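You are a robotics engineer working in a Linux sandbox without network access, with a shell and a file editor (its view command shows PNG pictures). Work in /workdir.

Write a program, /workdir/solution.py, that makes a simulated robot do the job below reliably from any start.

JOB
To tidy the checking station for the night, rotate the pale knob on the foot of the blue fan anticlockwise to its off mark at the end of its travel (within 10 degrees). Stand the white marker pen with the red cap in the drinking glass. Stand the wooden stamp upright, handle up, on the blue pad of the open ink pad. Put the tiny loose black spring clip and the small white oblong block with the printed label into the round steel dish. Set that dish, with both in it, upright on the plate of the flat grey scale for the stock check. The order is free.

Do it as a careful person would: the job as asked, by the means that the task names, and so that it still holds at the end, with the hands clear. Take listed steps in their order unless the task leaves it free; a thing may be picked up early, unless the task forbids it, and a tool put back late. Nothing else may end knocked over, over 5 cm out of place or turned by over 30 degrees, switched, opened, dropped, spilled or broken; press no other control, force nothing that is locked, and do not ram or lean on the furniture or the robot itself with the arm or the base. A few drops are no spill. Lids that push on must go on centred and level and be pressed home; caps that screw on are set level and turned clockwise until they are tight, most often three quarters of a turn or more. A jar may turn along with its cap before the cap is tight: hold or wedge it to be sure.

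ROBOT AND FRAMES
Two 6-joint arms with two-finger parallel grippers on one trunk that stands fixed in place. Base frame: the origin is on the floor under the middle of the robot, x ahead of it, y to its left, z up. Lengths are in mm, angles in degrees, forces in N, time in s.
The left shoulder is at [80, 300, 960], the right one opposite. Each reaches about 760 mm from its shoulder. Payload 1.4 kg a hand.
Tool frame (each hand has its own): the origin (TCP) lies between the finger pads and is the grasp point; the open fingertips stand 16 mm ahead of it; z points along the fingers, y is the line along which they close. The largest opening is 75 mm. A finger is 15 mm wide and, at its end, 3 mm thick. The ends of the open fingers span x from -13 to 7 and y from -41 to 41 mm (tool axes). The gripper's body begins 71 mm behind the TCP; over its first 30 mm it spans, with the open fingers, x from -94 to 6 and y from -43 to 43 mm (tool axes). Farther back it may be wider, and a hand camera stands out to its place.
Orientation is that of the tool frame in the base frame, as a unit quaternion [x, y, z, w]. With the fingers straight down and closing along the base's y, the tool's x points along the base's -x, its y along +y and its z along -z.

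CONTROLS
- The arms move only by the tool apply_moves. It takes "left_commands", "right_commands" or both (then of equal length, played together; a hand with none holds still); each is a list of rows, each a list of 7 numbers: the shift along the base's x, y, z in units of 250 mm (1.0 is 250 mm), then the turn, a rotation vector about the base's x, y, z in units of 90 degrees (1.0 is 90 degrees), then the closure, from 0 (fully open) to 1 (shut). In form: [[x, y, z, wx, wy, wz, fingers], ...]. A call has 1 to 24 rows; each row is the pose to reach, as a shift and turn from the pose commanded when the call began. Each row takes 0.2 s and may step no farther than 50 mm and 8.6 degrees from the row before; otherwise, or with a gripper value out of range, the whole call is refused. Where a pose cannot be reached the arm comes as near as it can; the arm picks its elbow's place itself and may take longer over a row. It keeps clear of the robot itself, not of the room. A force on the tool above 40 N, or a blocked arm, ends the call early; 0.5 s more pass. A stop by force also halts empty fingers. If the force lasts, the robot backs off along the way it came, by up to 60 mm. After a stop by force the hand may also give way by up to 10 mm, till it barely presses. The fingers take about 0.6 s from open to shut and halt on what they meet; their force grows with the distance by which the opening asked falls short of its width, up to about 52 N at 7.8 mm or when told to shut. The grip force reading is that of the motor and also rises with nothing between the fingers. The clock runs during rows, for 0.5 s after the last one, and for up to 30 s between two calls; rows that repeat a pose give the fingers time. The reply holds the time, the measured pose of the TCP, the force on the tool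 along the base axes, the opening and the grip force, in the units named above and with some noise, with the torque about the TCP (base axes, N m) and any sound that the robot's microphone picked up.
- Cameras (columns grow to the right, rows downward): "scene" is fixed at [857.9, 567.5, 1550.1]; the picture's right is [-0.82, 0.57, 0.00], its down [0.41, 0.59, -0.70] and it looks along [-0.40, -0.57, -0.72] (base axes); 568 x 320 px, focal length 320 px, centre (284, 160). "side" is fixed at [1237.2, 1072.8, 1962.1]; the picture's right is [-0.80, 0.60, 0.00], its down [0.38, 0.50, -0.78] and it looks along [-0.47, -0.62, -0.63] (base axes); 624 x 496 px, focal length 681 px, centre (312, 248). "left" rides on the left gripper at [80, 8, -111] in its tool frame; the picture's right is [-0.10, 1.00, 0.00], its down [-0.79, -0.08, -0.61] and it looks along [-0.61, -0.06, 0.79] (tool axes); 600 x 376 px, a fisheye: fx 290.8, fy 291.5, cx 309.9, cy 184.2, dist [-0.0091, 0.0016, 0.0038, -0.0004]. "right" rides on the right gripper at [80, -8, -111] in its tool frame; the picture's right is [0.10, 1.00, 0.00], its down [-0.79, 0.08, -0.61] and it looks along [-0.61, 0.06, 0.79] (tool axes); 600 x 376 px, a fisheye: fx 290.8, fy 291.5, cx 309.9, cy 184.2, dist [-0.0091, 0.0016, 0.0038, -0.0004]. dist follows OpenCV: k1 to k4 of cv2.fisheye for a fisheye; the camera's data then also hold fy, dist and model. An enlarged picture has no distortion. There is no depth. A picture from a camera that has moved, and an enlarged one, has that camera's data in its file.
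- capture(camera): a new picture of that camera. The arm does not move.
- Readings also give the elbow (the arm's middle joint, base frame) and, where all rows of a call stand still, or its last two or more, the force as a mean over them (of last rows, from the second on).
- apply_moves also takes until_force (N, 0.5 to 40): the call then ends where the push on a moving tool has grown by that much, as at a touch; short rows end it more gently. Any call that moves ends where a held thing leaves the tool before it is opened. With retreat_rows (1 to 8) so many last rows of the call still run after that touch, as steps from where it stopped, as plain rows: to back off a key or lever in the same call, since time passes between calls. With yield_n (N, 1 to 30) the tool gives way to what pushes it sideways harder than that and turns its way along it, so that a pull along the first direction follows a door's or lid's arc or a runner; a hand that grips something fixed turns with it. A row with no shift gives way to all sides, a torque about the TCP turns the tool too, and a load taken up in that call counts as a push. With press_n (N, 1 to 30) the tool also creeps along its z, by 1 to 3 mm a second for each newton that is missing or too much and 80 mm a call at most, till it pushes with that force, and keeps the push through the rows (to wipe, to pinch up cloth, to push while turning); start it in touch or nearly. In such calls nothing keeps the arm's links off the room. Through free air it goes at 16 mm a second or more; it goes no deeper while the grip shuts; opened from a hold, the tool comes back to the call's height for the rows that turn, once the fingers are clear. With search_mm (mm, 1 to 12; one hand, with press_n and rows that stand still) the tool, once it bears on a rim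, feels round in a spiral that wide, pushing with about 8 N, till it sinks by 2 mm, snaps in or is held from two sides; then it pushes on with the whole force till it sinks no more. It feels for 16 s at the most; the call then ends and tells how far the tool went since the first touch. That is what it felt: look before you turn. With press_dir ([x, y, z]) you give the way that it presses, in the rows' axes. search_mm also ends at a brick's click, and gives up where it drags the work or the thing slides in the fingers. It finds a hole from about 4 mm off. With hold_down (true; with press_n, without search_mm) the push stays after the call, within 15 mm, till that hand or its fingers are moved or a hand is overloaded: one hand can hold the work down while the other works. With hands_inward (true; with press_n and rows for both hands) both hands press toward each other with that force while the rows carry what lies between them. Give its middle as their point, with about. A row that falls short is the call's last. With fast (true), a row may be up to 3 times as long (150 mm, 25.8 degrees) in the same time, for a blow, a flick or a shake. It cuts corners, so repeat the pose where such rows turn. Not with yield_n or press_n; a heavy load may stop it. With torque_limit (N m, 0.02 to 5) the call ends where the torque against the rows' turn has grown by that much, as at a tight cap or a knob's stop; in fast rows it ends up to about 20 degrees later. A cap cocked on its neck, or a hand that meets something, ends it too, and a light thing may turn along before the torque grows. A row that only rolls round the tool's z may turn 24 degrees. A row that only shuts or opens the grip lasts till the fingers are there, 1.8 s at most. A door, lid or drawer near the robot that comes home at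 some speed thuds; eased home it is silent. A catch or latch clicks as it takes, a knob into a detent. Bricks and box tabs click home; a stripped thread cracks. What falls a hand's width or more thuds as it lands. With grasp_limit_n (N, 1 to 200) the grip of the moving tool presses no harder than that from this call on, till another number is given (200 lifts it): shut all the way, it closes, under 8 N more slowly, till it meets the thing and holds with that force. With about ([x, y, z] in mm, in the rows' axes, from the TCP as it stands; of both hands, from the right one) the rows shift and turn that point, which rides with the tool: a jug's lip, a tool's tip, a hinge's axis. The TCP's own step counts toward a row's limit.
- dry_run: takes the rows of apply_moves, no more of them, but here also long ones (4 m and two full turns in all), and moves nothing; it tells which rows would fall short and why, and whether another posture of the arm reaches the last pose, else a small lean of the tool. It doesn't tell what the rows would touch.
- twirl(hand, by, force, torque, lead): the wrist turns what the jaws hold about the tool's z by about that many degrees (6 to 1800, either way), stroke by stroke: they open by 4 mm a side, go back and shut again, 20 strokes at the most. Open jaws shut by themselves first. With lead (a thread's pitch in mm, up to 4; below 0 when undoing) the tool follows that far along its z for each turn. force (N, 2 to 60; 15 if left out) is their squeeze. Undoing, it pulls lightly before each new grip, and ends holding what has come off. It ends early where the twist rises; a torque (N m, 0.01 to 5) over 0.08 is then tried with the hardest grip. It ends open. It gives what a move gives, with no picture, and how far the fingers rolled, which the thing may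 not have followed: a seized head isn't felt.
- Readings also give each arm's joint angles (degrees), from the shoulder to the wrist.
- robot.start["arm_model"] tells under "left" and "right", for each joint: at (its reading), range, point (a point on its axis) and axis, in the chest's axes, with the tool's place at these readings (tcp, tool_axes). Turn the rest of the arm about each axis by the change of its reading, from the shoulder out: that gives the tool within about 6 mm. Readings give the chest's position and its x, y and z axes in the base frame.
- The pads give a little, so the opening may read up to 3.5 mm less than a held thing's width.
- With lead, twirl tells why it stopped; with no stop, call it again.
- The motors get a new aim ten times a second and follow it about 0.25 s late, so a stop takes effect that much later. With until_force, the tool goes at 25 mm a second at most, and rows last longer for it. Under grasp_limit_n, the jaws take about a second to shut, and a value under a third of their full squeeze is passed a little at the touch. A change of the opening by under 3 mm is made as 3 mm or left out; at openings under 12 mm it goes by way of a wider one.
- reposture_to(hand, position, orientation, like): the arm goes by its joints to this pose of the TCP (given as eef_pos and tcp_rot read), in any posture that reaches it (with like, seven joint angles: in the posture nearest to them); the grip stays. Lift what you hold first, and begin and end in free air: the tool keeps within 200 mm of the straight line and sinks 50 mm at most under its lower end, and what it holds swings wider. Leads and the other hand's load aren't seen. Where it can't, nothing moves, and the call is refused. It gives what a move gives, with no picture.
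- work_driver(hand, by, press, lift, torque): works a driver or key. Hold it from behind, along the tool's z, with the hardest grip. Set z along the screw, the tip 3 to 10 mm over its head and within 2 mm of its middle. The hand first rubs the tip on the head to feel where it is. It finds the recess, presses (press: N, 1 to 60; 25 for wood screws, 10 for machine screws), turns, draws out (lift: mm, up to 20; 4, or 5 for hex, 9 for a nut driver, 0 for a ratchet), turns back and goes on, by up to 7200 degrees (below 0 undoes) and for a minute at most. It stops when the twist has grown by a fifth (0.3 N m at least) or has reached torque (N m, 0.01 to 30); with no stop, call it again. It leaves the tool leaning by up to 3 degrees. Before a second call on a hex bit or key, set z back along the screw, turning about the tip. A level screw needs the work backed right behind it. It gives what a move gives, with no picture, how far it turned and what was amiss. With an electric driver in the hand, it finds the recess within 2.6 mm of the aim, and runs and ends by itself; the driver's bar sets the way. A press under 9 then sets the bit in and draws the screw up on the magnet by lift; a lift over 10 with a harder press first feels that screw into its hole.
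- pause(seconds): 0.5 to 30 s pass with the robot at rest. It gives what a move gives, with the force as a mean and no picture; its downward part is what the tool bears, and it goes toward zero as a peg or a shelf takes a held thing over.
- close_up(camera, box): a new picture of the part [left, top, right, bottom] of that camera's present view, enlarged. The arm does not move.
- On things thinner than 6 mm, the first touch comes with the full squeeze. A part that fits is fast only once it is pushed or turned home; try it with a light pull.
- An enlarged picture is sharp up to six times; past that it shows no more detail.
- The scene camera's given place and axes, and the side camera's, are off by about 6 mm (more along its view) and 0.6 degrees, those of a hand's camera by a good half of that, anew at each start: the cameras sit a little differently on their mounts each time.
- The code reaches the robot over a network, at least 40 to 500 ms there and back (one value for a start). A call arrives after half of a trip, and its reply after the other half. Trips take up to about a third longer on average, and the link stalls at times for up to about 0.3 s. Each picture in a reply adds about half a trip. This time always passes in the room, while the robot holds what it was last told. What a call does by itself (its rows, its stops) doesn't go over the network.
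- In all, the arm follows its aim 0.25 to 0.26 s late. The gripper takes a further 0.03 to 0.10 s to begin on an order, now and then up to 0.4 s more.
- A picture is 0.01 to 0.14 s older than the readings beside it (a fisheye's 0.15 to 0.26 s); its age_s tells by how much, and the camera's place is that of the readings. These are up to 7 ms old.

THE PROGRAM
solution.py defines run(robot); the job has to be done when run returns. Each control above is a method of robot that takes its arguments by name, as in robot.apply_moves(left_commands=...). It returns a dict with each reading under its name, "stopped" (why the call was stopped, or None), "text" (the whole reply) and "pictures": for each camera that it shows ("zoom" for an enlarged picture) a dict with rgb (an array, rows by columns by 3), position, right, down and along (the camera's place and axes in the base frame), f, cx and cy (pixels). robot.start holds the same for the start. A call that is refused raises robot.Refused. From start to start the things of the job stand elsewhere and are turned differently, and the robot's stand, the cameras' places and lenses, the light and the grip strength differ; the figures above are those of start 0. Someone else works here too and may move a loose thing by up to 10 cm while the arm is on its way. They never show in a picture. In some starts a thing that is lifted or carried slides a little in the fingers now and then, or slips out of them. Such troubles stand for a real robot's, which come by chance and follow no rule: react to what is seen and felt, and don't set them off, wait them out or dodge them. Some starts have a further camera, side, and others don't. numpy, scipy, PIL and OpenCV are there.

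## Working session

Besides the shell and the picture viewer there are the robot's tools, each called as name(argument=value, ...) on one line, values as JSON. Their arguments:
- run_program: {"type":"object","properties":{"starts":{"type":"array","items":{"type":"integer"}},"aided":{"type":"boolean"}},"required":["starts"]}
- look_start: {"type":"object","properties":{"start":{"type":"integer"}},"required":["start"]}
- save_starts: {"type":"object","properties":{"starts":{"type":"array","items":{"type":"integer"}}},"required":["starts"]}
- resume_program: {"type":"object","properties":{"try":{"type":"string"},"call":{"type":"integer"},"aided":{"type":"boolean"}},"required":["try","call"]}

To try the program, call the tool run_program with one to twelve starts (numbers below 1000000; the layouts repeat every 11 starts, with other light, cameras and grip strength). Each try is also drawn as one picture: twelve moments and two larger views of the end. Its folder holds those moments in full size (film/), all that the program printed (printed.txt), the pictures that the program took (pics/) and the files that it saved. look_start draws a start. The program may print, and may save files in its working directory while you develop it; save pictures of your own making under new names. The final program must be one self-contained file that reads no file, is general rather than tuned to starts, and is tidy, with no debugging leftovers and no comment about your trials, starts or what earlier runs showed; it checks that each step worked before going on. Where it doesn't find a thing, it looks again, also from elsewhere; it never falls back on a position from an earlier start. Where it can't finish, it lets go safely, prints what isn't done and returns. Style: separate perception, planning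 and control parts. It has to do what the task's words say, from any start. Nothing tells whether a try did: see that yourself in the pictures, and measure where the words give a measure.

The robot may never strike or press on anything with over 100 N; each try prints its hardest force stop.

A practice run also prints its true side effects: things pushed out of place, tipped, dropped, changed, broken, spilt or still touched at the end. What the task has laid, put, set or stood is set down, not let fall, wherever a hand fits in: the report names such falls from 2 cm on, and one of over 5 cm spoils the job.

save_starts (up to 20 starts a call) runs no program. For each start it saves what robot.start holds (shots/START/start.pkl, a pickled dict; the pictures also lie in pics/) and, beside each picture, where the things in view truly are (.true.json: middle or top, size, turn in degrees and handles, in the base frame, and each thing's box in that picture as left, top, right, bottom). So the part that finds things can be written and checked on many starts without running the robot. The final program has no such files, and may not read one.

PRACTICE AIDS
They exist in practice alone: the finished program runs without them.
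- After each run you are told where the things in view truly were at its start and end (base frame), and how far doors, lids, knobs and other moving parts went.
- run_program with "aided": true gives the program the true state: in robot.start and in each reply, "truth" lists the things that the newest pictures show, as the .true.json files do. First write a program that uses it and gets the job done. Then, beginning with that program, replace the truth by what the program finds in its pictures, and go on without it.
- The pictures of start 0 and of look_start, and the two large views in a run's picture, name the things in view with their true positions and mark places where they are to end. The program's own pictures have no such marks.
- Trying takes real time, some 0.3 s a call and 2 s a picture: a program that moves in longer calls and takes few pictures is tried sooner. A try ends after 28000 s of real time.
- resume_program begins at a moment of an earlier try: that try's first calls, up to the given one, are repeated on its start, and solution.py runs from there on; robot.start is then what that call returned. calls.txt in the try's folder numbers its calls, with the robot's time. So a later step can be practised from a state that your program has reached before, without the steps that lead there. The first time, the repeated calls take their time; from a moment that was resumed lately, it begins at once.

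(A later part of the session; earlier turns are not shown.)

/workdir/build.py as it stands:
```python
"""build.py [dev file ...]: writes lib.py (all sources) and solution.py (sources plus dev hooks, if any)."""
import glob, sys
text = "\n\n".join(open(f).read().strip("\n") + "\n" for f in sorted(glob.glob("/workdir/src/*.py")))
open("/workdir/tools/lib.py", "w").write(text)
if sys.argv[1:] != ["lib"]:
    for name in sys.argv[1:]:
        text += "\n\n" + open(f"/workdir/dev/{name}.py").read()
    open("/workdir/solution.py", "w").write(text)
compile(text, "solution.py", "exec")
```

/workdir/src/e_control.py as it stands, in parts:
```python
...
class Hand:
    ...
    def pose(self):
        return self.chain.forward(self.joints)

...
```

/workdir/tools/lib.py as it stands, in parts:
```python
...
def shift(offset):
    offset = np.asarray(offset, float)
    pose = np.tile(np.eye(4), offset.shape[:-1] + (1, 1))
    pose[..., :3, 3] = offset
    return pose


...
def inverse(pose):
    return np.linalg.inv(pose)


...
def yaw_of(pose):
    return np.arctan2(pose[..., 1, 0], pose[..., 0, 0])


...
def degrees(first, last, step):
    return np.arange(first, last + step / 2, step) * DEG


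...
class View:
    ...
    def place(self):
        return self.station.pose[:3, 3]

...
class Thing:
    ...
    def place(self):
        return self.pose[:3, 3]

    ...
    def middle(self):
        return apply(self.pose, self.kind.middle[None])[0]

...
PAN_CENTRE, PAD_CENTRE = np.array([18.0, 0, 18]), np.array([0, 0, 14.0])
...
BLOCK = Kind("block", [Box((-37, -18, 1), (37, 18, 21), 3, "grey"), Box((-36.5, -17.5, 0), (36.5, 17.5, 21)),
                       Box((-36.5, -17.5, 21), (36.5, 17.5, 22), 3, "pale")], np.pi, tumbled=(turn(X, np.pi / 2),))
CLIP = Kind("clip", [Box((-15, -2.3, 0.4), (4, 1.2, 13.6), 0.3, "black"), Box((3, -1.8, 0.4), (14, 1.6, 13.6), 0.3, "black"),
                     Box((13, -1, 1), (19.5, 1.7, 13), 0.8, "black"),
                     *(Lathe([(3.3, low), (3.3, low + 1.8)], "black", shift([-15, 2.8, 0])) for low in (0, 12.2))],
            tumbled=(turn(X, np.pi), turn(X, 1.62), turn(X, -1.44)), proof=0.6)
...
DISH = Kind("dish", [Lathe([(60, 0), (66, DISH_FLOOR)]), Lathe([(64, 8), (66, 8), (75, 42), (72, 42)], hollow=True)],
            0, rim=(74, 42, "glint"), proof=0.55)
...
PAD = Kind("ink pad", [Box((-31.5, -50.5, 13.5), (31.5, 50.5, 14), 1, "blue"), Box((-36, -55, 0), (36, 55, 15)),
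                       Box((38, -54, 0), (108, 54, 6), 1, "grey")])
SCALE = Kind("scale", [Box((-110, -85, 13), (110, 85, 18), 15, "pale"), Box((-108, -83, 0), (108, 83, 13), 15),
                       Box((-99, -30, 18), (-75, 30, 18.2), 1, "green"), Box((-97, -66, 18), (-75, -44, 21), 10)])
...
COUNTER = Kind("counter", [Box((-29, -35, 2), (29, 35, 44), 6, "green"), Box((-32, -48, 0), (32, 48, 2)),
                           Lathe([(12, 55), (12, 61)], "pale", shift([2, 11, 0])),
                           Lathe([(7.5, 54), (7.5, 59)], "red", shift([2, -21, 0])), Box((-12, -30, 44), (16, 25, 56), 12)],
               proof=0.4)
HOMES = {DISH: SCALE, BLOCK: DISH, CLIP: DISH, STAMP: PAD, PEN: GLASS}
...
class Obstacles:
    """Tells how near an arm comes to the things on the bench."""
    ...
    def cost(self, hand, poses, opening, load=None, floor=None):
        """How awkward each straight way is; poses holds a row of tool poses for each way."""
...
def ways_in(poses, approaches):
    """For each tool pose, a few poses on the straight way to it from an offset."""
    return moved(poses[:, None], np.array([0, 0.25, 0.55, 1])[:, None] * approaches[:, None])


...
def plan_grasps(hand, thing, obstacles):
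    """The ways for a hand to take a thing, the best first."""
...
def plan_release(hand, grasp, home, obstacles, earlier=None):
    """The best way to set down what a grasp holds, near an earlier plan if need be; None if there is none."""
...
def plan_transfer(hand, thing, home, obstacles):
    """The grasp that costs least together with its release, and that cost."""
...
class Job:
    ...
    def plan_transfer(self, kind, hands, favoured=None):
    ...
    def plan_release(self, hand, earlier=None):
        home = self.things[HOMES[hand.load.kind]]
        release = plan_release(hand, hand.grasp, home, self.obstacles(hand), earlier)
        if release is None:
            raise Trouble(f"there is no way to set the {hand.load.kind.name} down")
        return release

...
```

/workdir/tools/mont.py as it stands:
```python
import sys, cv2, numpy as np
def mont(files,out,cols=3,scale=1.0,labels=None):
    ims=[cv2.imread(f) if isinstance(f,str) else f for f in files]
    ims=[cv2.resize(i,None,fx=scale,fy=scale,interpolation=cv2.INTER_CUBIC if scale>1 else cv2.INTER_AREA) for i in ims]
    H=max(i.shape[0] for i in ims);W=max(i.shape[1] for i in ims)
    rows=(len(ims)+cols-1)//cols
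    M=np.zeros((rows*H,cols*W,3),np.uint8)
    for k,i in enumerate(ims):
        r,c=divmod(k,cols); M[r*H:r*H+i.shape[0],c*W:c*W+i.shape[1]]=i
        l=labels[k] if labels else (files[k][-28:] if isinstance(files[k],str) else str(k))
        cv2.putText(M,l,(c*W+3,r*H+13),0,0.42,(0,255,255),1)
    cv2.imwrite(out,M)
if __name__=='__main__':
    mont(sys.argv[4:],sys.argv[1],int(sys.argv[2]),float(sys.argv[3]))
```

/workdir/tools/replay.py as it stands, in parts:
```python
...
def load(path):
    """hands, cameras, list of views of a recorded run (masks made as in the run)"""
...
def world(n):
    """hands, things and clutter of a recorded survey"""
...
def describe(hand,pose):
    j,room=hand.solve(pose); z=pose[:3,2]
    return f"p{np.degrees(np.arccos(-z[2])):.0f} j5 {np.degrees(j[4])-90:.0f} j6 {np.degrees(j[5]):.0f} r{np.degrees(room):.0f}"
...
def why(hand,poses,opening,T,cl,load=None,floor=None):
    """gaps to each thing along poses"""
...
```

```bash
cd /workdir && ls runs/012_start101 | grep -v fit_ ; grep -v "^\[.*calib" runs/012_start101/log.txt | cut -c1-190 | sed -n 1,400p | grep -E "attempt|lower|fit_load|fingers|TROUBLE|REPLY|plan_release|plan_transfer"
```

```text
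calls.txt
film
film.png
log.txt
pics
printed.txt
sends.pkl
solution.py
world_187.pkl
world_194.pkl
world_304.pkl
world_318.pkl
world_374.pkl
world_390.pkl
world_409.pkl
world_420.pkl
world_439.pkl
[87 140s]   REPLY apply_moves None ['heard: click']
[93 151s]   REPLY apply_moves None ['heard: click']
[114 177s] attempt ==== knob True cpu 6.9
[114 177s] plan_transfer dish 1.0 of 1.0 l [ 440. -249.  791.] p51 j5 20 j6 36 r11 
[114 177s] plan_transfer dish 0.2 of 0.2 r [ 350. -308.  794.] p21 j5 -5 j6 -76 r28 cpu 6.6
[120 193s] plan_transfer dish 1.0 of 1.0 l [ 443. -248.  791.] p51 j5 20 j6 36 r11 
[120 193s] plan_transfer dish 0.2 of 0.2 r [ 352. -307.  794.] p21 j5 -5 j6 -76 r29 cpu 6.7
[139 221s] fingers asked 0 got 5.1 force 53.0 
[149 228s] fit_load dish [ 413.8 -318.2  828.2] yaw 0 tilt 1 q0.85 e0.0 v2 moved [ 0.1  2.  -0.8] 1.6d true [ 419. -318.  808.] in tool [-1.9  0.5  1. ] [ 0.5  0.2 -1.5] 
[149 228s] plan_release 0.0 r [ 428. -121.  813.] p22 j5 -6 j6 -75 r45 
[159 237s] fit_load dish [ 487.  -103.5  829.4] yaw 25 tilt 2 q0.89 e0.0 v2 moved [-0.6  0.9  1. ] 1.1d true [ 493. -105.  808.] in tool [-1.2  0.  -0.8] [ 0.7 -0.1 -0.8] 
[167 242s] plan_release 0.1 r [ 429. -123.  813.] p21 j5 -6 j6 -74 r45 
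[178 257s] lower rests at -1.8 off [-5.3 -1.8 -1.8] 
[180 260s] fingers asked 19 got 18.7 force 0.1 
[187 270s] attempt ==== dish True cpu 21.8
[187 270s] plan_transfer block left none 
[187 270s] plan_transfer block 0.0 of 0.0 r [ 555. -313.  777.] p0 j5 -0 j6 89 r17 
[194 280s] plan_transfer block left none 
[194 280s] plan_transfer block 0.0 of 0.0 r [ 557. -312.  777.] p0 j5 -0 j6 89 r16 
[207 297s] fingers asked 0 got 35.4 force 31.0 
[216 302s] fit_load block [ 557.8 -317.7  800.8] yaw 85 tilt 1 q0.86 e0.0 v2 moved [-0.1  0.1  0.1] 1.4d true [ 564. -319.  801.] in tool [ 0.1 -0.1 -0.1] [ 0.1  1.2 -0.6] 
[216 302s] plan_release 0.0 r [ 471. -117.  809.] p1 j5 0 j6 41 r20 
[222 314s] fit_load block [ 474.3 -118.2  853.7] yaw 160 tilt 1 q0.80 e0.0 v2 moved [-0.8  0.2  0.5] 0.8d true [ 481. -119.  854.] in tool [ 0.9 -0.1 -0.5] [-0.4 -0.7  0.4] 
[225 314s] plan_release 0.1 r [ 474. -117.  808.] p1 j5 0 j6 41 r18 
[232 330s] lower rests at -0.3 off [ 0.2 -0.2 -0.3] 
[234 333s] fingers asked 52 got 52.0 force 0.0 
[238 337s] attempt ==== block True cpu 13.0
[238 337s] plan_transfer clip 6.3 of 6.5 l [638. -49. 776.] p50 j5 -1 j6 -0 r9 
[238 337s] plan_transfer clip 8.1 of 8.1 r [638. -50. 781.] p38 j5 18 j6 47 r8 
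[255 359s] plan_transfer clip 6.3 of 6.5 l [639. -47. 776.] p50 j5 -2 j6 -1 r9 
[255 359s] plan_transfer clip 7.5 of 7.5 r [639. -48. 781.] p38 j5 19 j6 48 r7 
[274 382s] fingers asked 0 got 5.1 force 32.1 
[275 385s] plan_release 0.1 l [504. -80. 808.] p50 j5 0 j6 1 r32 
[286 396s] plan_release 0.1 l [505. -81. 808.] p50 j5 0 j6 1 r32 
[293 410s] lower rests at -0.8 off [ 2.8 -2.1 -0.8] 
[295 413s] fingers asked 20 got 20.1 force 0.0 
[304 423s] attempt ==== clip True cpu 10.5
[304 423s] plan_transfer stamp 0.0 of 0.0 l [577. 257. 824.] p20 j5 3 j6 10 r19 cpu 4.2
[304 423s] plan_transfer stamp right none 
[318 445s] plan_transfer stamp 0.0 of 0.0 l [578. 257. 824.] p20 j5 4 j6 11 r18 cpu 3.4
[318 445s] plan_transfer stamp right none 
[334 470s] fingers asked 0 got 30.6 force 31.8 
[338 472s] fit_load stamp [575.2 256.9 825.7] yaw 93 tilt 3 q0.64 e0.0 v2 moved [ 1.7  0.1 -1.2] 3.0d true [585. 257. 825.] in tool [-1.2  0.   1.7] [-0. -3.  0.] 
[338 472s] plan_release 0.0 l [467.  98. 841.] p17 j5 -1 j6 -1 r29 
[347 481s] fit_load stamp [468.9  95.5 837.3] yaw 62 tilt 1 q0.60 e0.0 v2 moved [-0.1 -0.2 -1. ] 0.6d true [477.  94. 838.] in tool [ 0.2 -0.2  0.9] [0.4 0.2 0.4] 
[355 488s] plan_release 0.1 l [467.  99. 842.] p17 j5 -1 j6 -2 r29 
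[360 498s] lower rests at -3.0 off [-1.4  0.3 -3. ] 
[362 501s] fingers asked 47 got 46.6 force 0.1 
[374 514s] attempt ==== stamp True cpu 25.1
[374 514s] plan_transfer pen 0.1 of 0.1 l [422. 279. 779.] p15 j5 -15 j6 95 r22 
[374 514s] plan_transfer pen right none 
[390 532s] plan_transfer pen 0.1 of 0.1 l [424. 279. 779.] p15 j5 -15 j6 95 r22 
[390 532s] plan_transfer pen right none 
[408 554s] fingers asked 0 got 19.0 force 31.4 
[409 556s]   REPLY apply_moves stopped in row 7 (left hand): the held thing left the tool; the commanded pose is now the measured one ['stopped in row 7 (left hand): the held thing left the 
[409 556s]   TROUBLE in line the left arm was stopped (stopped in row 7 (left hand): the held thing left the tool; the commanded pose is now the measured one)
[409 556s] attempt ==== pen False cpu 8.8
[411 558s]   REPLY reposture_to None []
[417 569s] lower rests at -1.8 off [ 2.5  0.1 -1.8] 
[419 572s] fingers asked 34 got 34.0 force 0.1 
[420 574s] plan_transfer pen 0.1 of 0.1 l [424. 279. 779.] p15 j5 -15 j6 95 r22 
[420 574s] plan_transfer pen right none 
[439 596s] plan_transfer pen 0.2 of 0.2 l [394. 271. 780.] p30 j5 -28 j6 107 r10 
[439 596s] plan_transfer pen right none 
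[459 622s] fingers asked 0 got 19.4 force 31.3 
[468 628s] fit_load pen [408.2 242.8 798.7] yaw 120 tilt 1 q0.86 e0.0 v2 moved [ 0.2 -0.3  0.8] 0.5d true [416. 244. 799.] in tool [ 0.7 -0.  -0.5] [ 0.   0.3 -0.3] 
[468 628s] plan_release 0.0 l [687. 210. 877.] p60 j5 9 j6 5 r27 
[475 641s] fit_load pen [697.  209.9 937.2] yaw -19 tilt 90 q0.76 e0.0 v2 moved [0.3 0.1 0.2] 0.3d true [703. 209. 938.] in tool [-0.3  0.1  0.2] [-0.2  0.2 -0.1] 
[478 641s] plan_release 0.0 l [687. 211. 877.] p60 j5 8 j6 5 r27 
[487 661s] lower rests at 1.0 off [ 4.3 -0.2  1. ] 
[489 664s] fingers asked 34 got 33.3 force 0.0 
[507 687s] attempt ==== pen True cpu 21.0
[525 711s] attempt ==== knob True cpu 3.8
[533 719s] attempt ==== dish True 
[541 730s] attempt ==== block True cpu 4.0
[544 735s] attempt ==== clip True 
[556 756s] attempt ==== stamp True cpu 4.5
[573 777s] attempt ==== pen True cpu 5.6
```

View /workdir/runs/012_start101/film.png

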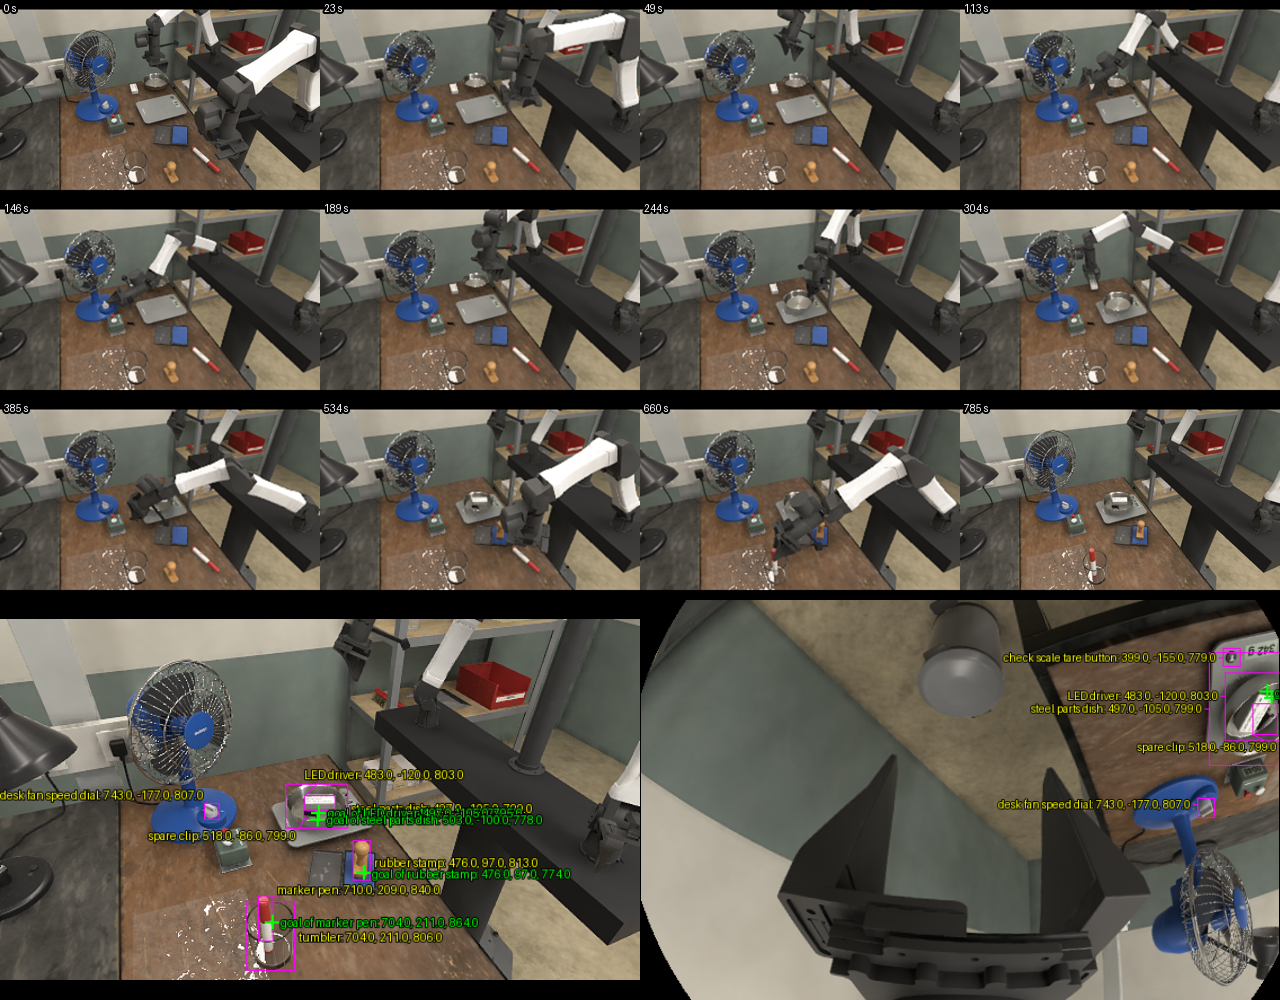

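```bash
cd /workdir && python build.py lib && ls /tmp/world1*.pkl && cat > /tmp/p1.py <<'EOF'
import sys; sys.path.insert(0,'/workdir/tools')
from replay import *
for n in sys.argv[1:]:
    hands,T,cl=world(n); t0=time.time(); out=[]
    def tr(k,T):
        ob=Obstacles(T.values(),cl); home=T[HOMES[k]]
        res={s:plan_transfer(h,T[k],home,ob) for s,h in hands.items()}
        s=min(res,key=lambda s:res[s][1]); g,c=res[s]
        if not g: out.append(f"{k.name} NONE"); return T
        r=plan_release(hands[s],g,home,ob)
        out.append(f"{k.name} {s[0]} {g.cost:.1f}+{r.cost:.1f}")
        new={**T,k:Thing(k,r.pose@g.load.pose)}
        if k is DISH:
            for c in (CLIP,BLOCK):
                if np.linalg.norm((T[c].place-T[DISH].place)[:2])<60: new[c]=Thing(c,new[DISH].pose@inverse(T[DISH].pose)@T[c].pose)
        return new
    T1=tr(CLIP,T); T1=tr(DISH,T1); T1=tr(BLOCK,T1); out.append('||')
    T2=tr(DISH,T); T2=tr(CLIP,T2); T2=tr(BLOCK,T2)
    print(n,round(time.time()-t0),'; '.join(out),flush=True)
EOF
export OMP_NUM_THREADS=1; (python /tmp/p1.py 100 101 102 103 104 > /tmp/o1 2>&1 & python /tmp/p1.py 105 106 107 108 109 110 > /tmp/o2 2>&1; wait); cat /tmp/o1 /tmp/o2
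```

```text
/tmp/world100.pkl
/tmp/world101.pkl
/tmp/world102.pkl
/tmp/world103.pkl
/tmp/world104.pkl
/tmp/world105.pkl
/tmp/world106.pkl
/tmp/world107.pkl
/tmp/world108.pkl
/tmp/world109.pkl
/tmp/world110.pkl
100 21 clip l 3.9+0.4; dish r 0.2+0.0; block r 1.0+0.0; ||; dish r 0.2+0.0; clip l 4.3+0.0; block r 1.1+0.5
101 24 clip r 4.6+0.0; dish r 0.2+0.0; block r 0.1+0.0; ||; dish r 0.2+0.0; clip l 6.9+0.0; block r 0.1+0.8
102 28 clip l 2.1+0.3; dish r 0.2+0.0; block r 0.4+0.3; ||; dish r 0.2+0.0; clip l 2.3+0.0; block r 0.4+0.6
103 18 clip l 3.6+3.7; dish r 0.2+0.0; block r 1.7+4.3; ||; dish r 0.2+0.0; clip l 5.7+0.0; block r 2.6+0.0
104 15 clip l 2.9+3.0; dish r 0.2+0.0; block r 2.0+0.7; ||; dish r 0.2+0.0; clip l 4.2+0.0; block r 2.0+0.8
105 22 clip r 1.7+0.0; dish r 0.2+0.0; block r 0.3+0.0; ||; dish r 0.2+0.0; clip r 1.7+0.0; block r 0.3+0.0
106 25 clip l 1.9+0.0; dish r 0.1+0.0; block r 0.0+2.2; ||; dish r 0.1+0.0; clip l 1.9+0.0; block r 0.0+0.8
107 28 clip l 2.1+0.3; dish r 0.2+0.0; block r 0.4+0.2; ||; dish r 0.2+0.0; clip l 2.4+0.0; block r 0.4+0.6
108 18 clip l 3.1+1.9; dish r 0.2+0.0; block r 1.3+1.0; ||; dish r 0.2+0.0; clip l 4.3+0.0; block r 2.5+0.0
109 28 clip l 1.9+0.0; dish r 0.2+0.0; block r 0.4+0.6; ||; dish r 0.2+0.0; clip l 2.0+0.0; block r 0.4+0.0
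110 21 clip l 3.0+0.0; dish l 0.2+0.0; block r 1.5+0.0; ||; dish l 0.2+0.0; clip l 4.2+0.0; block r 1.5+0.5
```

```bash
cd /workdir && cat > /tmp/c2.py <<'EOF'
import sys; sys.path.insert(0,'/workdir/tools')
from replay import *
for n in sys.argv[1:]:
    hands,T,cl=world(n)
    T[DISH]=Thing(DISH,T[SCALE].pose@shift(PAN_CENTRE))
    print(n,{t.kind.name:(t.place[:2].round(),round(np.degrees(yaw_of(t.pose)))) for t in T.values() if t.kind in (CLIP,DISH,COUNTER,PAD)})
    ob=Obstacles(T.values(),cl)
    for s,h in hands.items():
        G=plan_grasps(h,T[CLIP],ob)
        for g in G[:1]:
            w=ways_in(g.pose[None],g.approach[None])
            ax=(inverse(T[CLIP].pose)@g.pose)[:3,1]
            print(f"  {s[0]} {len(G)} {g.cost:.1f} obst {ob.cost(h,w,g.opening,None,760)[0]:.1f}",describe(h,g.pose),'tilt %.0f'%np.degrees(np.arcsin(g.pose[2,1])),'clip in tool',g.load.middle.round(1),why(h,w[0],g.opening,T,cl,None,760))
EOF
OMP_NUM_THREADS=1 python /tmp/c2.py 100 101 102 103 104 105 106 107 108 109 110
```

```text
100 {'dish': (array([490., -52.]), 0), 'ink pad': (array([469., 109.]), 1), 'counter': (array([710., -15.]), 4), 'clip': (array([639.,  -6.]), -34)}
  l 15 4.3 obst 1.7 p45 j5 -11 j6 -6 r10 tilt -3 clip in tool [ 3.   2.9 12.3] room 10; dish 13/12.0; ink pad 13/12.0; clip 26/7.1
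101 {'dish': (array([ 494., -100.]), 0), 'ink pad': (array([464.,  97.]), -28), 'counter': (array([708., -56.]), 4), 'clip': (array([640., -49.]), -35)}
  l 2 6.9 obst 4.9 p45 j5 -3 j6 -3 r2 tilt 0 clip in tool [ 2.5  2.9 11.7] room 2; dish 8/9.9; ink pad 20/12.0; clip 26/6.4
  r 5 8.2 obst 4.3 p34 j5 16 j6 51 r2 tilt 14 clip in tool [ 2.   2.9 15.5] room 2; dish 8/8.7; clip 43/7.9
102 {'dish': (array([444., -56.]), -1), 'ink pad': (array([419., 131.]), 17), 'counter': (array([664., -19.]), 3), 'clip': (array([595., -10.]), -36)}
  l 58 2.3 obst 0.7 p35 j5 -4 j6 -5 r12 tilt 0 clip in tool [ 1.1  2.9 12.7] room 12; dish 20/12.0; clip 43/7.0
  r 17 5.2 obst 2.1 p32 j5 22 j6 59 r6 tilt 10 clip in tool [ 1.6  2.9 15. ] room 6; dish 13/12.0; clip 43/7.7
103 {'dish': (array([512., -54.]), 0), 'ink pad': (array([530., 160.]), 71), 'counter': (array([731., -12.]), 4), 'clip': (array([660.,  -5.]), -31)}
  l 4 5.7 obst 3.1 p45 j5 -9 j6 -4 r3 tilt -3 clip in tool [ 3.   2.9 12.3] room 3; dish 12/12.0; ink pad 22/12.0; clip 26/7.1
104 {'dish': (array([507., -37.]), 2), 'ink pad': (array([442., 128.]), 16), 'counter': (array([726.,  11.]), 6), 'clip': (array([655.,  16.]), -30)}
  l 17 4.2 obst 1.7 p45 j5 -9 j6 -4 r11 tilt -3 clip in tool [ 3.   2.9 12.3] room 11; dish 13/12.0; ink pad 20/12.0; glass 24/12.0; clip 26/7.1
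105 {'dish': (array([ 443., -209.]), -1), 'ink pad': (array([424.,  47.]), 0), 'counter': (array([ 661., -169.]), 0), 'clip': (array([ 591., -162.]), -32)}
  r 109 1.7 obst 0.5 p25 j5 18 j6 47 r14 tilt 0 clip in tool [-0.6  2.9 13. ] room 14; clip 43/7.0
106 {'dish': (array([449.,   1.]), 0), 'ink pad': (array([477., 244.]), -134), 'counter': (array([668.,  42.]), 4), 'clip': (array([599.,  50.]), -33)}
  l 92 1.9 obst 0.5 p30 j5 -4 j6 -7 r13 tilt 0 clip in tool [ 0.3  2.9 12.9] room 13; dish 24/12.0; clip 43/6.9
107 {'dish': (array([441., -55.]), 0), 'ink pad': (array([502., 262.]), -83), 'counter': (array([660., -15.]), 3), 'clip': (array([591.,  -6.]), -32)}
  l 67 2.4 obst 0.8 p35 j5 -2 j6 -1 r14 tilt 0 clip in tool [ 1.1  2.9 12.7] room 14; dish 19/12.0; clip 43/7.0
  r 18 5.6 obst 2.9 p36 j5 27 j6 57 r5 tilt 7 clip in tool [ 2.1  2.9 14. ] room 5; dish 12/12.0; clip 43/6.8
108 {'dish': (array([502., -37.]), 2), 'ink pad': (array([459., 142.]), 0), 'counter': (array([720.,   9.]), 5), 'clip': (array([649.,  15.]), -32)}
  l 15 4.3 obst 1.9 p40 j5 -10 j6 -7 r3 tilt -3 clip in tool [ 2.4  2.9 12.9] room 3; dish 18/12.0; clip 38/7.6
109 {'dish': (array([446.,   0.]), 0), 'ink pad': (array([486., 157.]), 171), 'counter': (array([664.,  37.]), 3), 'clip': (array([594.,  45.]), -35)}
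  l 85 2.0 obst 0.6 p30 j5 -5 j6 -9 r13 tilt 0 clip in tool [ 0.3  2.9 12.9] room 13; dish 23/12.0; clip 43/6.9
110 {'dish': (array([510.,  -5.]), -1), 'ink pad': (array([474., 173.]), -1), 'counter': (array([729.,  31.]), 2), 'clip': (array([659.,  40.]), -37)}
  l 16 4.2 obst 1.7 p45 j5 -16 j6 -12 r10 tilt -3 clip in tool [ 3.   2.9 12.3] room 10; dish 14/12.0; ink pad 20/12.0; clip 26/7.1
```

```bash
cd /workdir && cat src/a_geometry.py
```

```text
"""Tidy the checking station: fan off, pen in the glass, stamp on its pad, parts in the dish, dish on the scale.

The parts of this file, in order: geometry and the robot's model, perception (cameras, self-calibration,
finding things), planning (obstacles, grasps, routes), control (the hands) and the job itself.
Lengths are in mm and angles in radians. Poses are 4 x 4 matrices in the base frame.
"""
import contextlib
import copy
import itertools
from dataclasses import dataclass, field
from functools import cached_property

import cv2
import numpy as np
from scipy.spatial import ConvexHull
from scipy.spatial.transform import Rotation

BENCH = 760.0
SIDES = ("left", "right")
FULL_OPENING = 75.0
X, Y, Z = np.eye(3)
DEG = np.pi / 180


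class Trouble(Exception):
    """A step cannot go on as planned."""


# ======================================================================================================
# Geometry and the robot's model
# ======================================================================================================

def unit(vectors):
    return vectors / (np.linalg.norm(vectors, axis=-1, keepdims=True) + 1e-12)


def shift(offset):
    offset = np.asarray(offset, float)
    pose = np.tile(np.eye(4), offset.shape[:-1] + (1, 1))
    pose[..., :3, 3] = offset
    return pose


def twist(vector):
    """The turn by a rotation vector, as a pose."""
    vector = np.asarray(vector, float)
    pose = np.tile(np.eye(4), vector.shape[:-1] + (1, 1))
    pose[..., :3, :3] = Rotation.from_rotvec(vector.reshape(-1, 3)).as_matrix().reshape(vector.shape + (3,))
    return pose


def turn(axis, angle):
    return twist(np.asarray(angle, float)[..., None] * axis)


def rotation_between(start, end):
    """The rotation vector, in base axes, that turns one pose's axes into the other's."""
    change = end[..., :3, :3] @ np.swapaxes(start[..., :3, :3], -1, -2)
    return Rotation.from_matrix(change.reshape(-1, 3, 3)).as_rotvec().reshape(change.shape[:-1])


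def apply(pose, points):
    """Points (n x 3) moved by a pose, or by each of many."""
    return points @ np.swapaxes(pose[..., :3, :3], -1, -2) + pose[..., None, :3, 3]


def inverse(pose):
    return np.linalg.inv(pose)


def moved(pose, offset):
    return shift(offset) @ pose


def pivoted(pose, point, vector):
    """A pose turned about a point by a rotation vector."""
    return shift(point) @ twist(vector) @ shift(-point) @ pose


def pose_gap(first, second):
    """How far two poses are apart, with a radian counting as 100 mm."""
    return np.linalg.norm((first - second)[..., :3, :] * (70, 70, 70, 1), axis=(-2, -1))


def yaw_of(pose):
    return np.arctan2(pose[..., 1, 0], pose[..., 0, 0])


def heading(yaw):
    return np.stack([np.cos(yaw), np.sin(yaw), np.zeros_like(yaw)], -1)


def wrap(angle, period=2 * np.pi):
    return (angle + period / 2) % period - period / 2


def between(start, end, shares):
    """Poses on the straight way from one pose to another."""
    shares = np.asarray(shares, float)[:, None]
    poses = twist(shares * rotation_between(start, end)) @ start
    poses[:, :3, 3] = start[:3, 3] + shares * (end[:3, 3] - start[:3, 3])
    return poses


def tool_axes(yaw, pitch, roll=0.0):
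    """Fingers that lean from straight down by pitch toward the heading yaw, rolled about themselves."""
    return turn(Z, yaw) @ turn(Y, np.pi - np.asarray(pitch)) @ turn(Z, roll)


def combinations(*ranges):
    """One flat array for each range, which together run through all their combinations."""
    return [grid.ravel() for grid in np.meshgrid(*ranges, indexing="ij")]


def degrees(first, last, step):
    return np.arange(first, last + step / 2, step) * DEG


def box_corners(low, high):
    return np.array(list(itertools.product(*zip(low, high))), float)


def circle(radius, height, count=36):
    return radius * heading(np.arange(count) * 2 * np.pi / count) + height * Z


class Chain:
    """An arm's kinematics: a turning base, three joints in one plane, and a wrist whose axes meet."""

    SQUARE = np.radians([0, 0, 90, 0, 90, 0])
    PLAIN_AXES = np.array([Z, Y, Y, Y, Z, X])
    MASSES = np.array([0, 1.4, 1.0, 0.45, 0.4, 0.7])

    def __init__(self, model, chest):
        self.base = np.eye(4)
        self.live = [i for i, axis in enumerate(model["axis"]) if any(axis)]
        self.limits = np.radians(model["range"])[self.live]
        self.points = np.array(model["point"])[self.live] + chest
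        self.axes = unit(np.array(model["axis"], float)[self.live])
        tool = shift(np.add(model["tcp"], chest))
        tool[:3, :3] = np.transpose(model["tool_axes"])
        links = self.links(2 * self.SQUARE - np.radians(model["at"])[self.live])
        self.points = apply(links, self.points[:, None])[:, 0]
        self.axes = np.round(np.einsum("jab,jb->ja", links[:, :3, :3], self.axes))
        self.tool = links[5] @ tool
        self.tool[:3, :3] = np.round(self.tool[:3, :3])
        self.points[:, 1] = self.tool[1, 3] = self.points[0, 1]
        self.wrist = np.array([self.points[4, 0], self.points[0, 1], self.points[5, 2]])
        self.centres = np.vstack([(self.points[:4] + self.points[1:5]) / 2, self.points[5],
                                  apply(self.tool, np.array([[-35, 0, -90]]))])

    def links(self, joints):
        """How each link has moved since the square posture."""
        motion, links = self.base, []
        for j, (point, axis) in enumerate(zip(self.points, self.axes)):
            motion = motion @ shift(point) @ turn(axis, joints[..., j] - self.SQUARE[j]) @ shift(-point)
            links.append(motion)
        return np.stack(links, -3)

    def forward(self, joints):
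        return self.links(joints)[..., 5, :, :] @ self.tool

    def solve(self, pose):
        """The joints for tool poses, and the room left to the nearest joint limit (below 0: out of reach)."""
        motion = inverse(self.base) @ pose @ inverse(self.tool)
        wrist = apply(motion, self.wrist[None])[..., 0, :] - self.points[0]
        swing = np.arctan2(wrist[..., 1], wrist[..., 0])
        m = turn(Z, -swing) @ motion
        pitch = np.arctan2(-m[..., 2, 0], m[..., 0, 0])
        shoulder, upper, fore = np.diff(self.points[:4], axis=0)
        hand = self.wrist[0] - self.points[3, 0]
        out = np.hypot(wrist[..., 0], wrist[..., 1]) - hand * np.cos(pitch) - shoulder[0]
        up = wrist[..., 2] + hand * np.sin(pitch) - shoulder[2]
        a, b = np.linalg.norm(upper), np.linalg.norm(fore)
        cosine = (out ** 2 + up ** 2 - a ** 2 - b ** 2) / (2 * a * b)
        bend = np.arccos(np.clip(cosine, -1, 1))
        lean = np.arctan2(out, up) - np.arctan2(b * np.sin(bend), a + b * np.cos(bend))
        elbow = bend - np.arctan2(fore[0], fore[2])
        plain = np.stack([swing, lean, elbow, wrap(pitch - lean - elbow), np.arcsin(np.clip(m[..., 1, 0], -1, 1)),
                          np.arctan2(-m[..., 1, 2], m[..., 1, 1])], -1)
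        joints = self.SQUARE + plain * np.sum(self.axes * self.PLAIN_AXES, -1)
        room = np.minimum(joints - self.limits[:, 0], self.limits[:, 1] - joints).min(-1)
        return joints, np.minimum(room, (bend - 12 * DEG) / 2)

    def jacobian(self, joints, point):
        """How a point riding on the tool shifts (rows 0 to 2) and turns (3 to 5) with each joint."""
        links = self.links(joints)
        axes = np.einsum("...jab,jb->...ja", links[..., :3, :3], self.axes)
        levers = point[..., None, :] - apply(links, self.points[:, None])[..., 0, :]
        return np.swapaxes(np.concatenate(np.broadcast_arrays(np.cross(axes, levers), axes), -1), -1, -2)

    def weight(self, joints):
        """The torque (N m) of the arm's own weight on each joint."""
        centres = apply(self.links(joints), self.centres[:, None])[..., 0, :]
        lifts = self.jacobian(joints[..., None, :], centres)[..., 2, :]
        return -9.81e-3 * np.sum(lifts * self.MASSES[:, None] * np.tri(6), -2)


FINGER_SLICES = ((16, -7, 3), (6, -17, 5), (-5, -27, 7), (-18, -40, 13), (-31, -52, 18), (-44, -65, 24),
                 (-57, -96, 31), (-72, -98, 32))
PALM_SLICES = ((-68, -98, 10, 50), (-80, -98, 10, 50), (-93, -98, 10, 50), (-94, -74, -14, 30), (-120, -74, -14, 30))
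FINGER_EDGE = 6.0


def gripper_slices(opening):
    """Both fingers and the palm, each as a row of rectangles across the tool's z."""
    fingers = [np.array([box_corners((back, side * opening / 2, z), (FINGER_EDGE, side * (opening / 2 + thick), z))[::2]
                         for z, back, thick in FINGER_SLICES]) for side in (-1, 1)]
    palm = np.array([box_corners((low, -half, z), (high, half, z))[::2] for z, low, high, half in PALM_SLICES])
    return fingers + [palm]


def finger_points(opening, reach=-75):
    """Points along the edges and faces of both fingers, back to the depth reach."""
    points = []
    for slices in gripper_slices(opening)[:2]:
        slices = np.concatenate([slices, (slices[:-1] + slices[1:])[:5] / 2])
        for corners in slices[slices[:, 0, 2] >= reach]:
            for share in np.linspace(0, 1, 2 + int((corners[2, 0] - corners[0, 0]) / 25)):
                points.extend(corners[:2] + share * (corners[2:] - corners[:2]))
    return np.array(points)


class Body:
    """An arm's bulk, as balls on its links."""

    def __init__(self, chain, lens):
        self.chain = chain
        cube = apply(lens, box_corners((-9, -9, -22), (9, 9, -4)))
        stalk = np.linspace((-10, 0, -121), cube.mean(0), 7)
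        palm = np.array(list(itertools.product((-86, -58, -30, -2), (-38, -13, 13, 38), (-81,))))
        motor = np.linspace((-44, 0, -110), (-44, 0, -185), 4)
        self.on_tool = self.balls((cube, 4), (stalk, 6), (palm, 14), (np.array([[-84, 0, -102]]), 18), (motor, 32))
        joints = chain.points
        self.on_links = {1: self.balls((np.linspace(joints[1], joints[2], 6), 50), (joints[2:3], 62)),
                         2: self.balls((np.linspace(joints[2], joints[3], 6), 42)),
                         3: self.balls((chain.wrist + np.outer((48, 75), Z), 40))}

    @staticmethod
    def balls(*groups):
        return (np.vstack([centres for centres, _ in groups]),
                np.concatenate([np.full(len(centres), float(radius)) for centres, radius in groups]))

    def bulk(self, joints):
        """The centres and radii of the balls of everything but the fingers."""
        links = self.chain.links(joints)
        groups = [(links[..., 5, :, :] @ self.chain.tool, self.on_tool)]
        groups += [(links[..., link, :, :], balls) for link, balls in self.on_links.items()]
        return (np.concatenate([apply(pose, centres) for pose, (centres, _) in groups], -2),
                np.concatenate([radii for _, (_, radii) in groups]))
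```

```bash
cd /workdir && for s in 102 103 104; do echo "=== $s"; grep -E "attempt|lower|fit_load|TROUBLE|REPLY|search_near" runs/012_start$s/log.txt | cut -c1-175; done
```

```text
=== 102
[86 123s]   REPLY apply_moves None ['heard: click']
[103 150s]   REPLY apply_moves None ['heard: click']
[118 169s] attempt ==== knob True cpu 6.2
[150 219s] fit_load dish [ 407.  -278.4  829.7] yaw 0 tilt 2 q0.76 e0.0 v2 moved [ 2.3 -0.2 -1.3] 1.5d true [ 423. -272.  811.] in tool [-2.   0.3  1.7] [-0.5 -0.5 -1.4] 
[155 225s] fit_load dish [442.6 -50.  830.6] yaw 28 tilt 1 q0.86 e0.0 v2 moved [-0.2  0.5  0.7] 1.5d true [452. -43. 812.] in tool [-0.2  0.3 -0.8] [ 1.1  0.9 -0.5] 
[170 242s] lower rests at -2.8 off [-0.6  4.  -2.8] 
[180 251s] attempt ==== dish True cpu 26.1
[221 293s] fit_load block [ 537.6 -239.3  800.5] yaw 88 tilt 1 q0.95 e0.0 v2 moved [ 0.1 -0.9  0.3] 1.2d true [ 551. -234.  801.] in tool [-0.8  0.1 -0.6] [ 0.2 -0.8  0.9] 
[232 306s] fit_load block [429.6 -36.3 850.2] yaw 140 tilt 1 q0.79 e0.0 v2 moved [ 0.5 -0.2 -2. ] 0.6d true [439. -32. 849.] in tool [-1.   0.1  1.8] [-0.4 -0.3  0.3] 
[246 325s] lower rests at 0.4 off [1.3 1.2 0.4] 
[252 332s] attempt ==== block True cpu 14.5
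[304 403s] lower rests at 2.5 off [-0.6  0.   2.5] 
[315 413s] attempt ==== clip True cpu 12.9
[334 452s] fit_load stamp [473.3 296.2 829.8] yaw 160 tilt 2 q0.85 e0.0 v1 moved [-0.7  0.3 -1.3] 1.9d true [474. 302. 829.] in tool [0.7 0.4 1.3] [-1.1 -1.4  0.7] 
[343 460s] fit_load stamp [422.1 130.  839.7] yaw 105 tilt 3 q0.69 e0.0 v2 moved [ 0.4 -0.3 -0.5] 2.8d true [425. 136. 840.] in tool [-0.5  0.   0.5] [ 0.  -2.5  1.3] 
[356 476s] lower rests at -1.7 off [-0.1 -1.1 -1.7] 
[370 492s] attempt ==== stamp True cpu 29.8
[408 535s] fit_load pen [323.6 121.9 799.2] yaw -89 tilt 1 q0.92 e0.0 v2 moved [ 1.   0.4 -0.4] 1.0d true [327. 124. 799.] in tool [0.3 1.  0.4] [-0.9  0.1  0.6] 
[419 550s] fit_load pen [595.  273.2 940.2] yaw -44 tilt 83 q0.64 e0.0 v2 moved [ 0.5 -0.5  0.8] 0.6d true [595. 282. 940.] in tool [-0.9 -0.1  0.6] [-0.2 -0.5 -0.4] 
[436 573s] lower rests at 0.7 off [ 2.7 -0.4  0.7] 
[449 589s] attempt ==== pen True cpu 17.3
[462 610s] attempt ==== knob True cpu 3.8
[465 615s] attempt ==== dish True 
[481 630s] attempt ==== block True cpu 3.1
[484 633s] attempt ==== clip True 
[497 653s] attempt ==== stamp True cpu 4.4
[513 672s] attempt ==== pen True cpu 5.3
=== 103
[80 128s]   REPLY apply_moves None ['heard: click']
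[88 142s]   REPLY apply_moves None ['heard: click']
[104 163s] attempt ==== knob True cpu 6.2
[113 187s]   TROUBLE in pick_up the dish is no longer where it was
[113 187s] attempt ==== dish False cpu 14.2
[129 209s] search_near True dish [ 513.4 -225.4  802. ] yaw 0 tilt 0 q0.94 e2.2 v3 true [ 506. -223.  781.] 
[154 243s] fit_load dish [ 508.  -218.4  829.8] yaw -1 tilt 2 q0.88 e0.0 v2 moved [-0.3  0.1 -0.6] 0.7d true [ 499. -214.  809.] in tool [0.3 0.4 0.4] [ 0.1 -0.7  0.3] 
[159 248s] fit_load dish [509.1 -48.7 832.8] yaw 15 tilt 1 q0.86 e0.0 v2 moved [-0.3  0.5 -0.1] 0.4d true [500. -46. 812.] in tool [-0.1  0.5 -0.1] [ 0.4  0.  -0.2] 
[169 260s] lower rests at -1.0 off [-2.   0.2 -1. ] 
[175 268s] attempt ==== dish True cpu 21.5
[213 311s] fit_load block [ 603.9 -238.6  801.4] yaw 88 tilt 5 q0.91 e0.0 v2 moved [-0.1  0.4 -0.4] 2.7d true [ 594. -237.  801.] in tool [ 0.3 -0.2  0.4] [2.4 1.3 0.2] 
[224 324s] fit_load block [523.4 -39.5 852.5] yaw 99 tilt 2 q0.69 e0.0 v2 moved [ 0.  -0.1  0.3] 2.0d true [514. -37. 852.] in tool [-0.   0.  -0.3] [ 0.5 -1.8  0.8] 
[240 344s] lower rests at 0.6 off [2.1 0.9 0.6] 
[246 352s] attempt ==== block True cpu 12.4
[297 426s] lower rests at 0.1 off [ 3.2 -3.3  0.1] 
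[308 438s] attempt ==== clip True cpu 11.7
[348 488s] fit_load stamp [627.1 322.7 832. ] yaw 28 tilt 3 q0.76 e0.0 v2 moved [-0.4 -0.   2.2] 2.9d true [616. 324. 830.] in tool [-0.8  0.1 -2. ] [-0.7  2.8 -0. ] 
[352 494s] fit_load stamp [529.3 160.2 841.1] yaw -18 tilt 2 q0.62 e0.0 v2 moved [-0.3  0.   1.3] 2.6d true [519. 162. 838.] in tool [-0.5 -0.1 -1.3] [-0.9  1.9 -1.5] 
[360 506s] lower rests at 2.6 off [1.3 0.1 2.6] 
[366 514s] attempt ==== stamp True cpu 20.8
[408 565s] fit_load pen [393.2 162.9 799.2] yaw -90 tilt 1 q0.95 e0.0 v2 moved [0.1 0.4 0.5] 0.7d true [382. 165. 799.] in tool [ 0.5  0.1 -0.4] [-0.4  0.6 -0.1] 
[420 584s] fit_load pen [699.9 151.3 936.8] yaw -148 tilt 91 q0.67 e0.0 v2 moved [ 0.7  0.5 -0.2] 0.5d true [690. 153. 937.] in tool [0.  0.1 0.9] [-0.  -0.5 -0. ] 
[437 607s] lower rests at 2.0 off [ 1.4 -0.4  2. ] 
[457 631s] attempt ==== pen True cpu 21.4
[475 661s] attempt ==== knob True cpu 4.7
[483 670s] attempt ==== dish True 
[486 674s] attempt ==== block True 
[491 679s] attempt ==== clip True 
[495 689s] attempt ==== stamp True 
[513 712s] attempt ==== pen True cpu 5.6
=== 104
[76 143s]   REPLY apply_moves None ['heard: click']
[98 185s]   REPLY apply_moves None ['heard: click']
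[121 217s] attempt ==== knob True cpu 7.1
[157 267s] fit_load dish [ 475.6 -264.8  832. ] yaw -0 tilt 0 q0.90 e0.0 v2 moved [-0.5 -2.   1.6] 2.0d true [ 462. -279.  811.] in tool [-2.2 -0.  -1.3] [-1.3 -0.8  1.4] 
[162 273s] fit_load dish [497.2 -40.4 828.4] yaw 27 tilt 2 q0.91 e0.0 v2 moved [ 0.  -1.   0.3] 0.8d true [492. -56. 807.] in tool [-1.  -0.4 -0.2] [-0.3  0.   0.7] 
[175 292s] lower rests at -0.6 off [-6.  -2.9 -0.6] 
[186 304s] attempt ==== dish True cpu 16.9
[235 356s] fit_load block [ 611.9 -219.1  797.8] yaw 89 tilt 7 q0.94 e0.0 v2 moved [ 0.3  3.5 -1.6] 0.9d true [ 596. -238.  796.] in tool [2.7 0.  2.7] [ 0.6 -0.4  0.6] 
[247 378s] fit_load block [513.6 -55.4 853.8] yaw -40 tilt 1 q0.77 e0.0 v2 moved [-0.   0.1 -0.4] 1.3d true [507. -71. 852.] in tool [-0.3 -0.1  0.3] [ 0.9 -1.   0.1] 
[262 400s] lower rests at 1.7 off [1.7 1.1 1.7] 
[276 418s] attempt ==== block True cpu 12.4
[323 494s] lower rests at -0.2 off [ 2.5 -3.1 -0.2] 
[334 507s] attempt ==== clip True cpu 11.5
[369 564s] fit_load stamp [430.  378.7 829.4] yaw 122 tilt 3 q0.78 e0.0 v2 moved [ 0.6  0.2 -0.2] 2.9d true [440. 364. 829.] in tool [-0.6  0.3  0.2] [-0.7 -2.8  0. ] 
[374 573s] fit_load stamp [447.8 128.7 836.2] yaw 102 tilt 1 q0.86 e0.0 v2 moved [ 3.5 -1.4 -5.3] 3.8d true [445. 115. 840.] in tool [-4.   0.2  5.1] [-0.9 -0.6  3.7] 
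[383 589s] lower rests at -7.2 off [ 0.3  0.  -7.2] 
[399 609s] attempt ==== stamp True cpu 31.1
[417 638s] fit_load pen [424.1 276.7 796.5] yaw -141 tilt 1 q0.89 e0.0 v2 moved [-0.2  0.3  0.3] 0.7d true [430. 264. 797.] in tool [ 0.   0.3 -0.3] [-0.2  0.5  0.4] 
[425 653s] fit_load pen [669.7 148.5 937.9] yaw -152 tilt 88 q0.71 e0.0 v2 moved [-1.4 -0.5  1.1] 1.7d true [671. 125. 936.] in tool [-0.7  0.2 -1.7] [-0.1  1.7  0.4] 
[440 677s] lower rests at 3.6 off [ 2.3 -1.   3.6] 
[461 706s] attempt ==== pen True cpu 19.1
[482 743s] attempt ==== knob True cpu 4.2
[487 750s] attempt ==== dish True 
[495 759s] attempt ==== block True 
[506 776s] attempt ==== clip True cpu 4.3
[523 802s] attempt ==== stamp True cpu 3.9
[540 825s] attempt ==== pen True cpu 5.6
```

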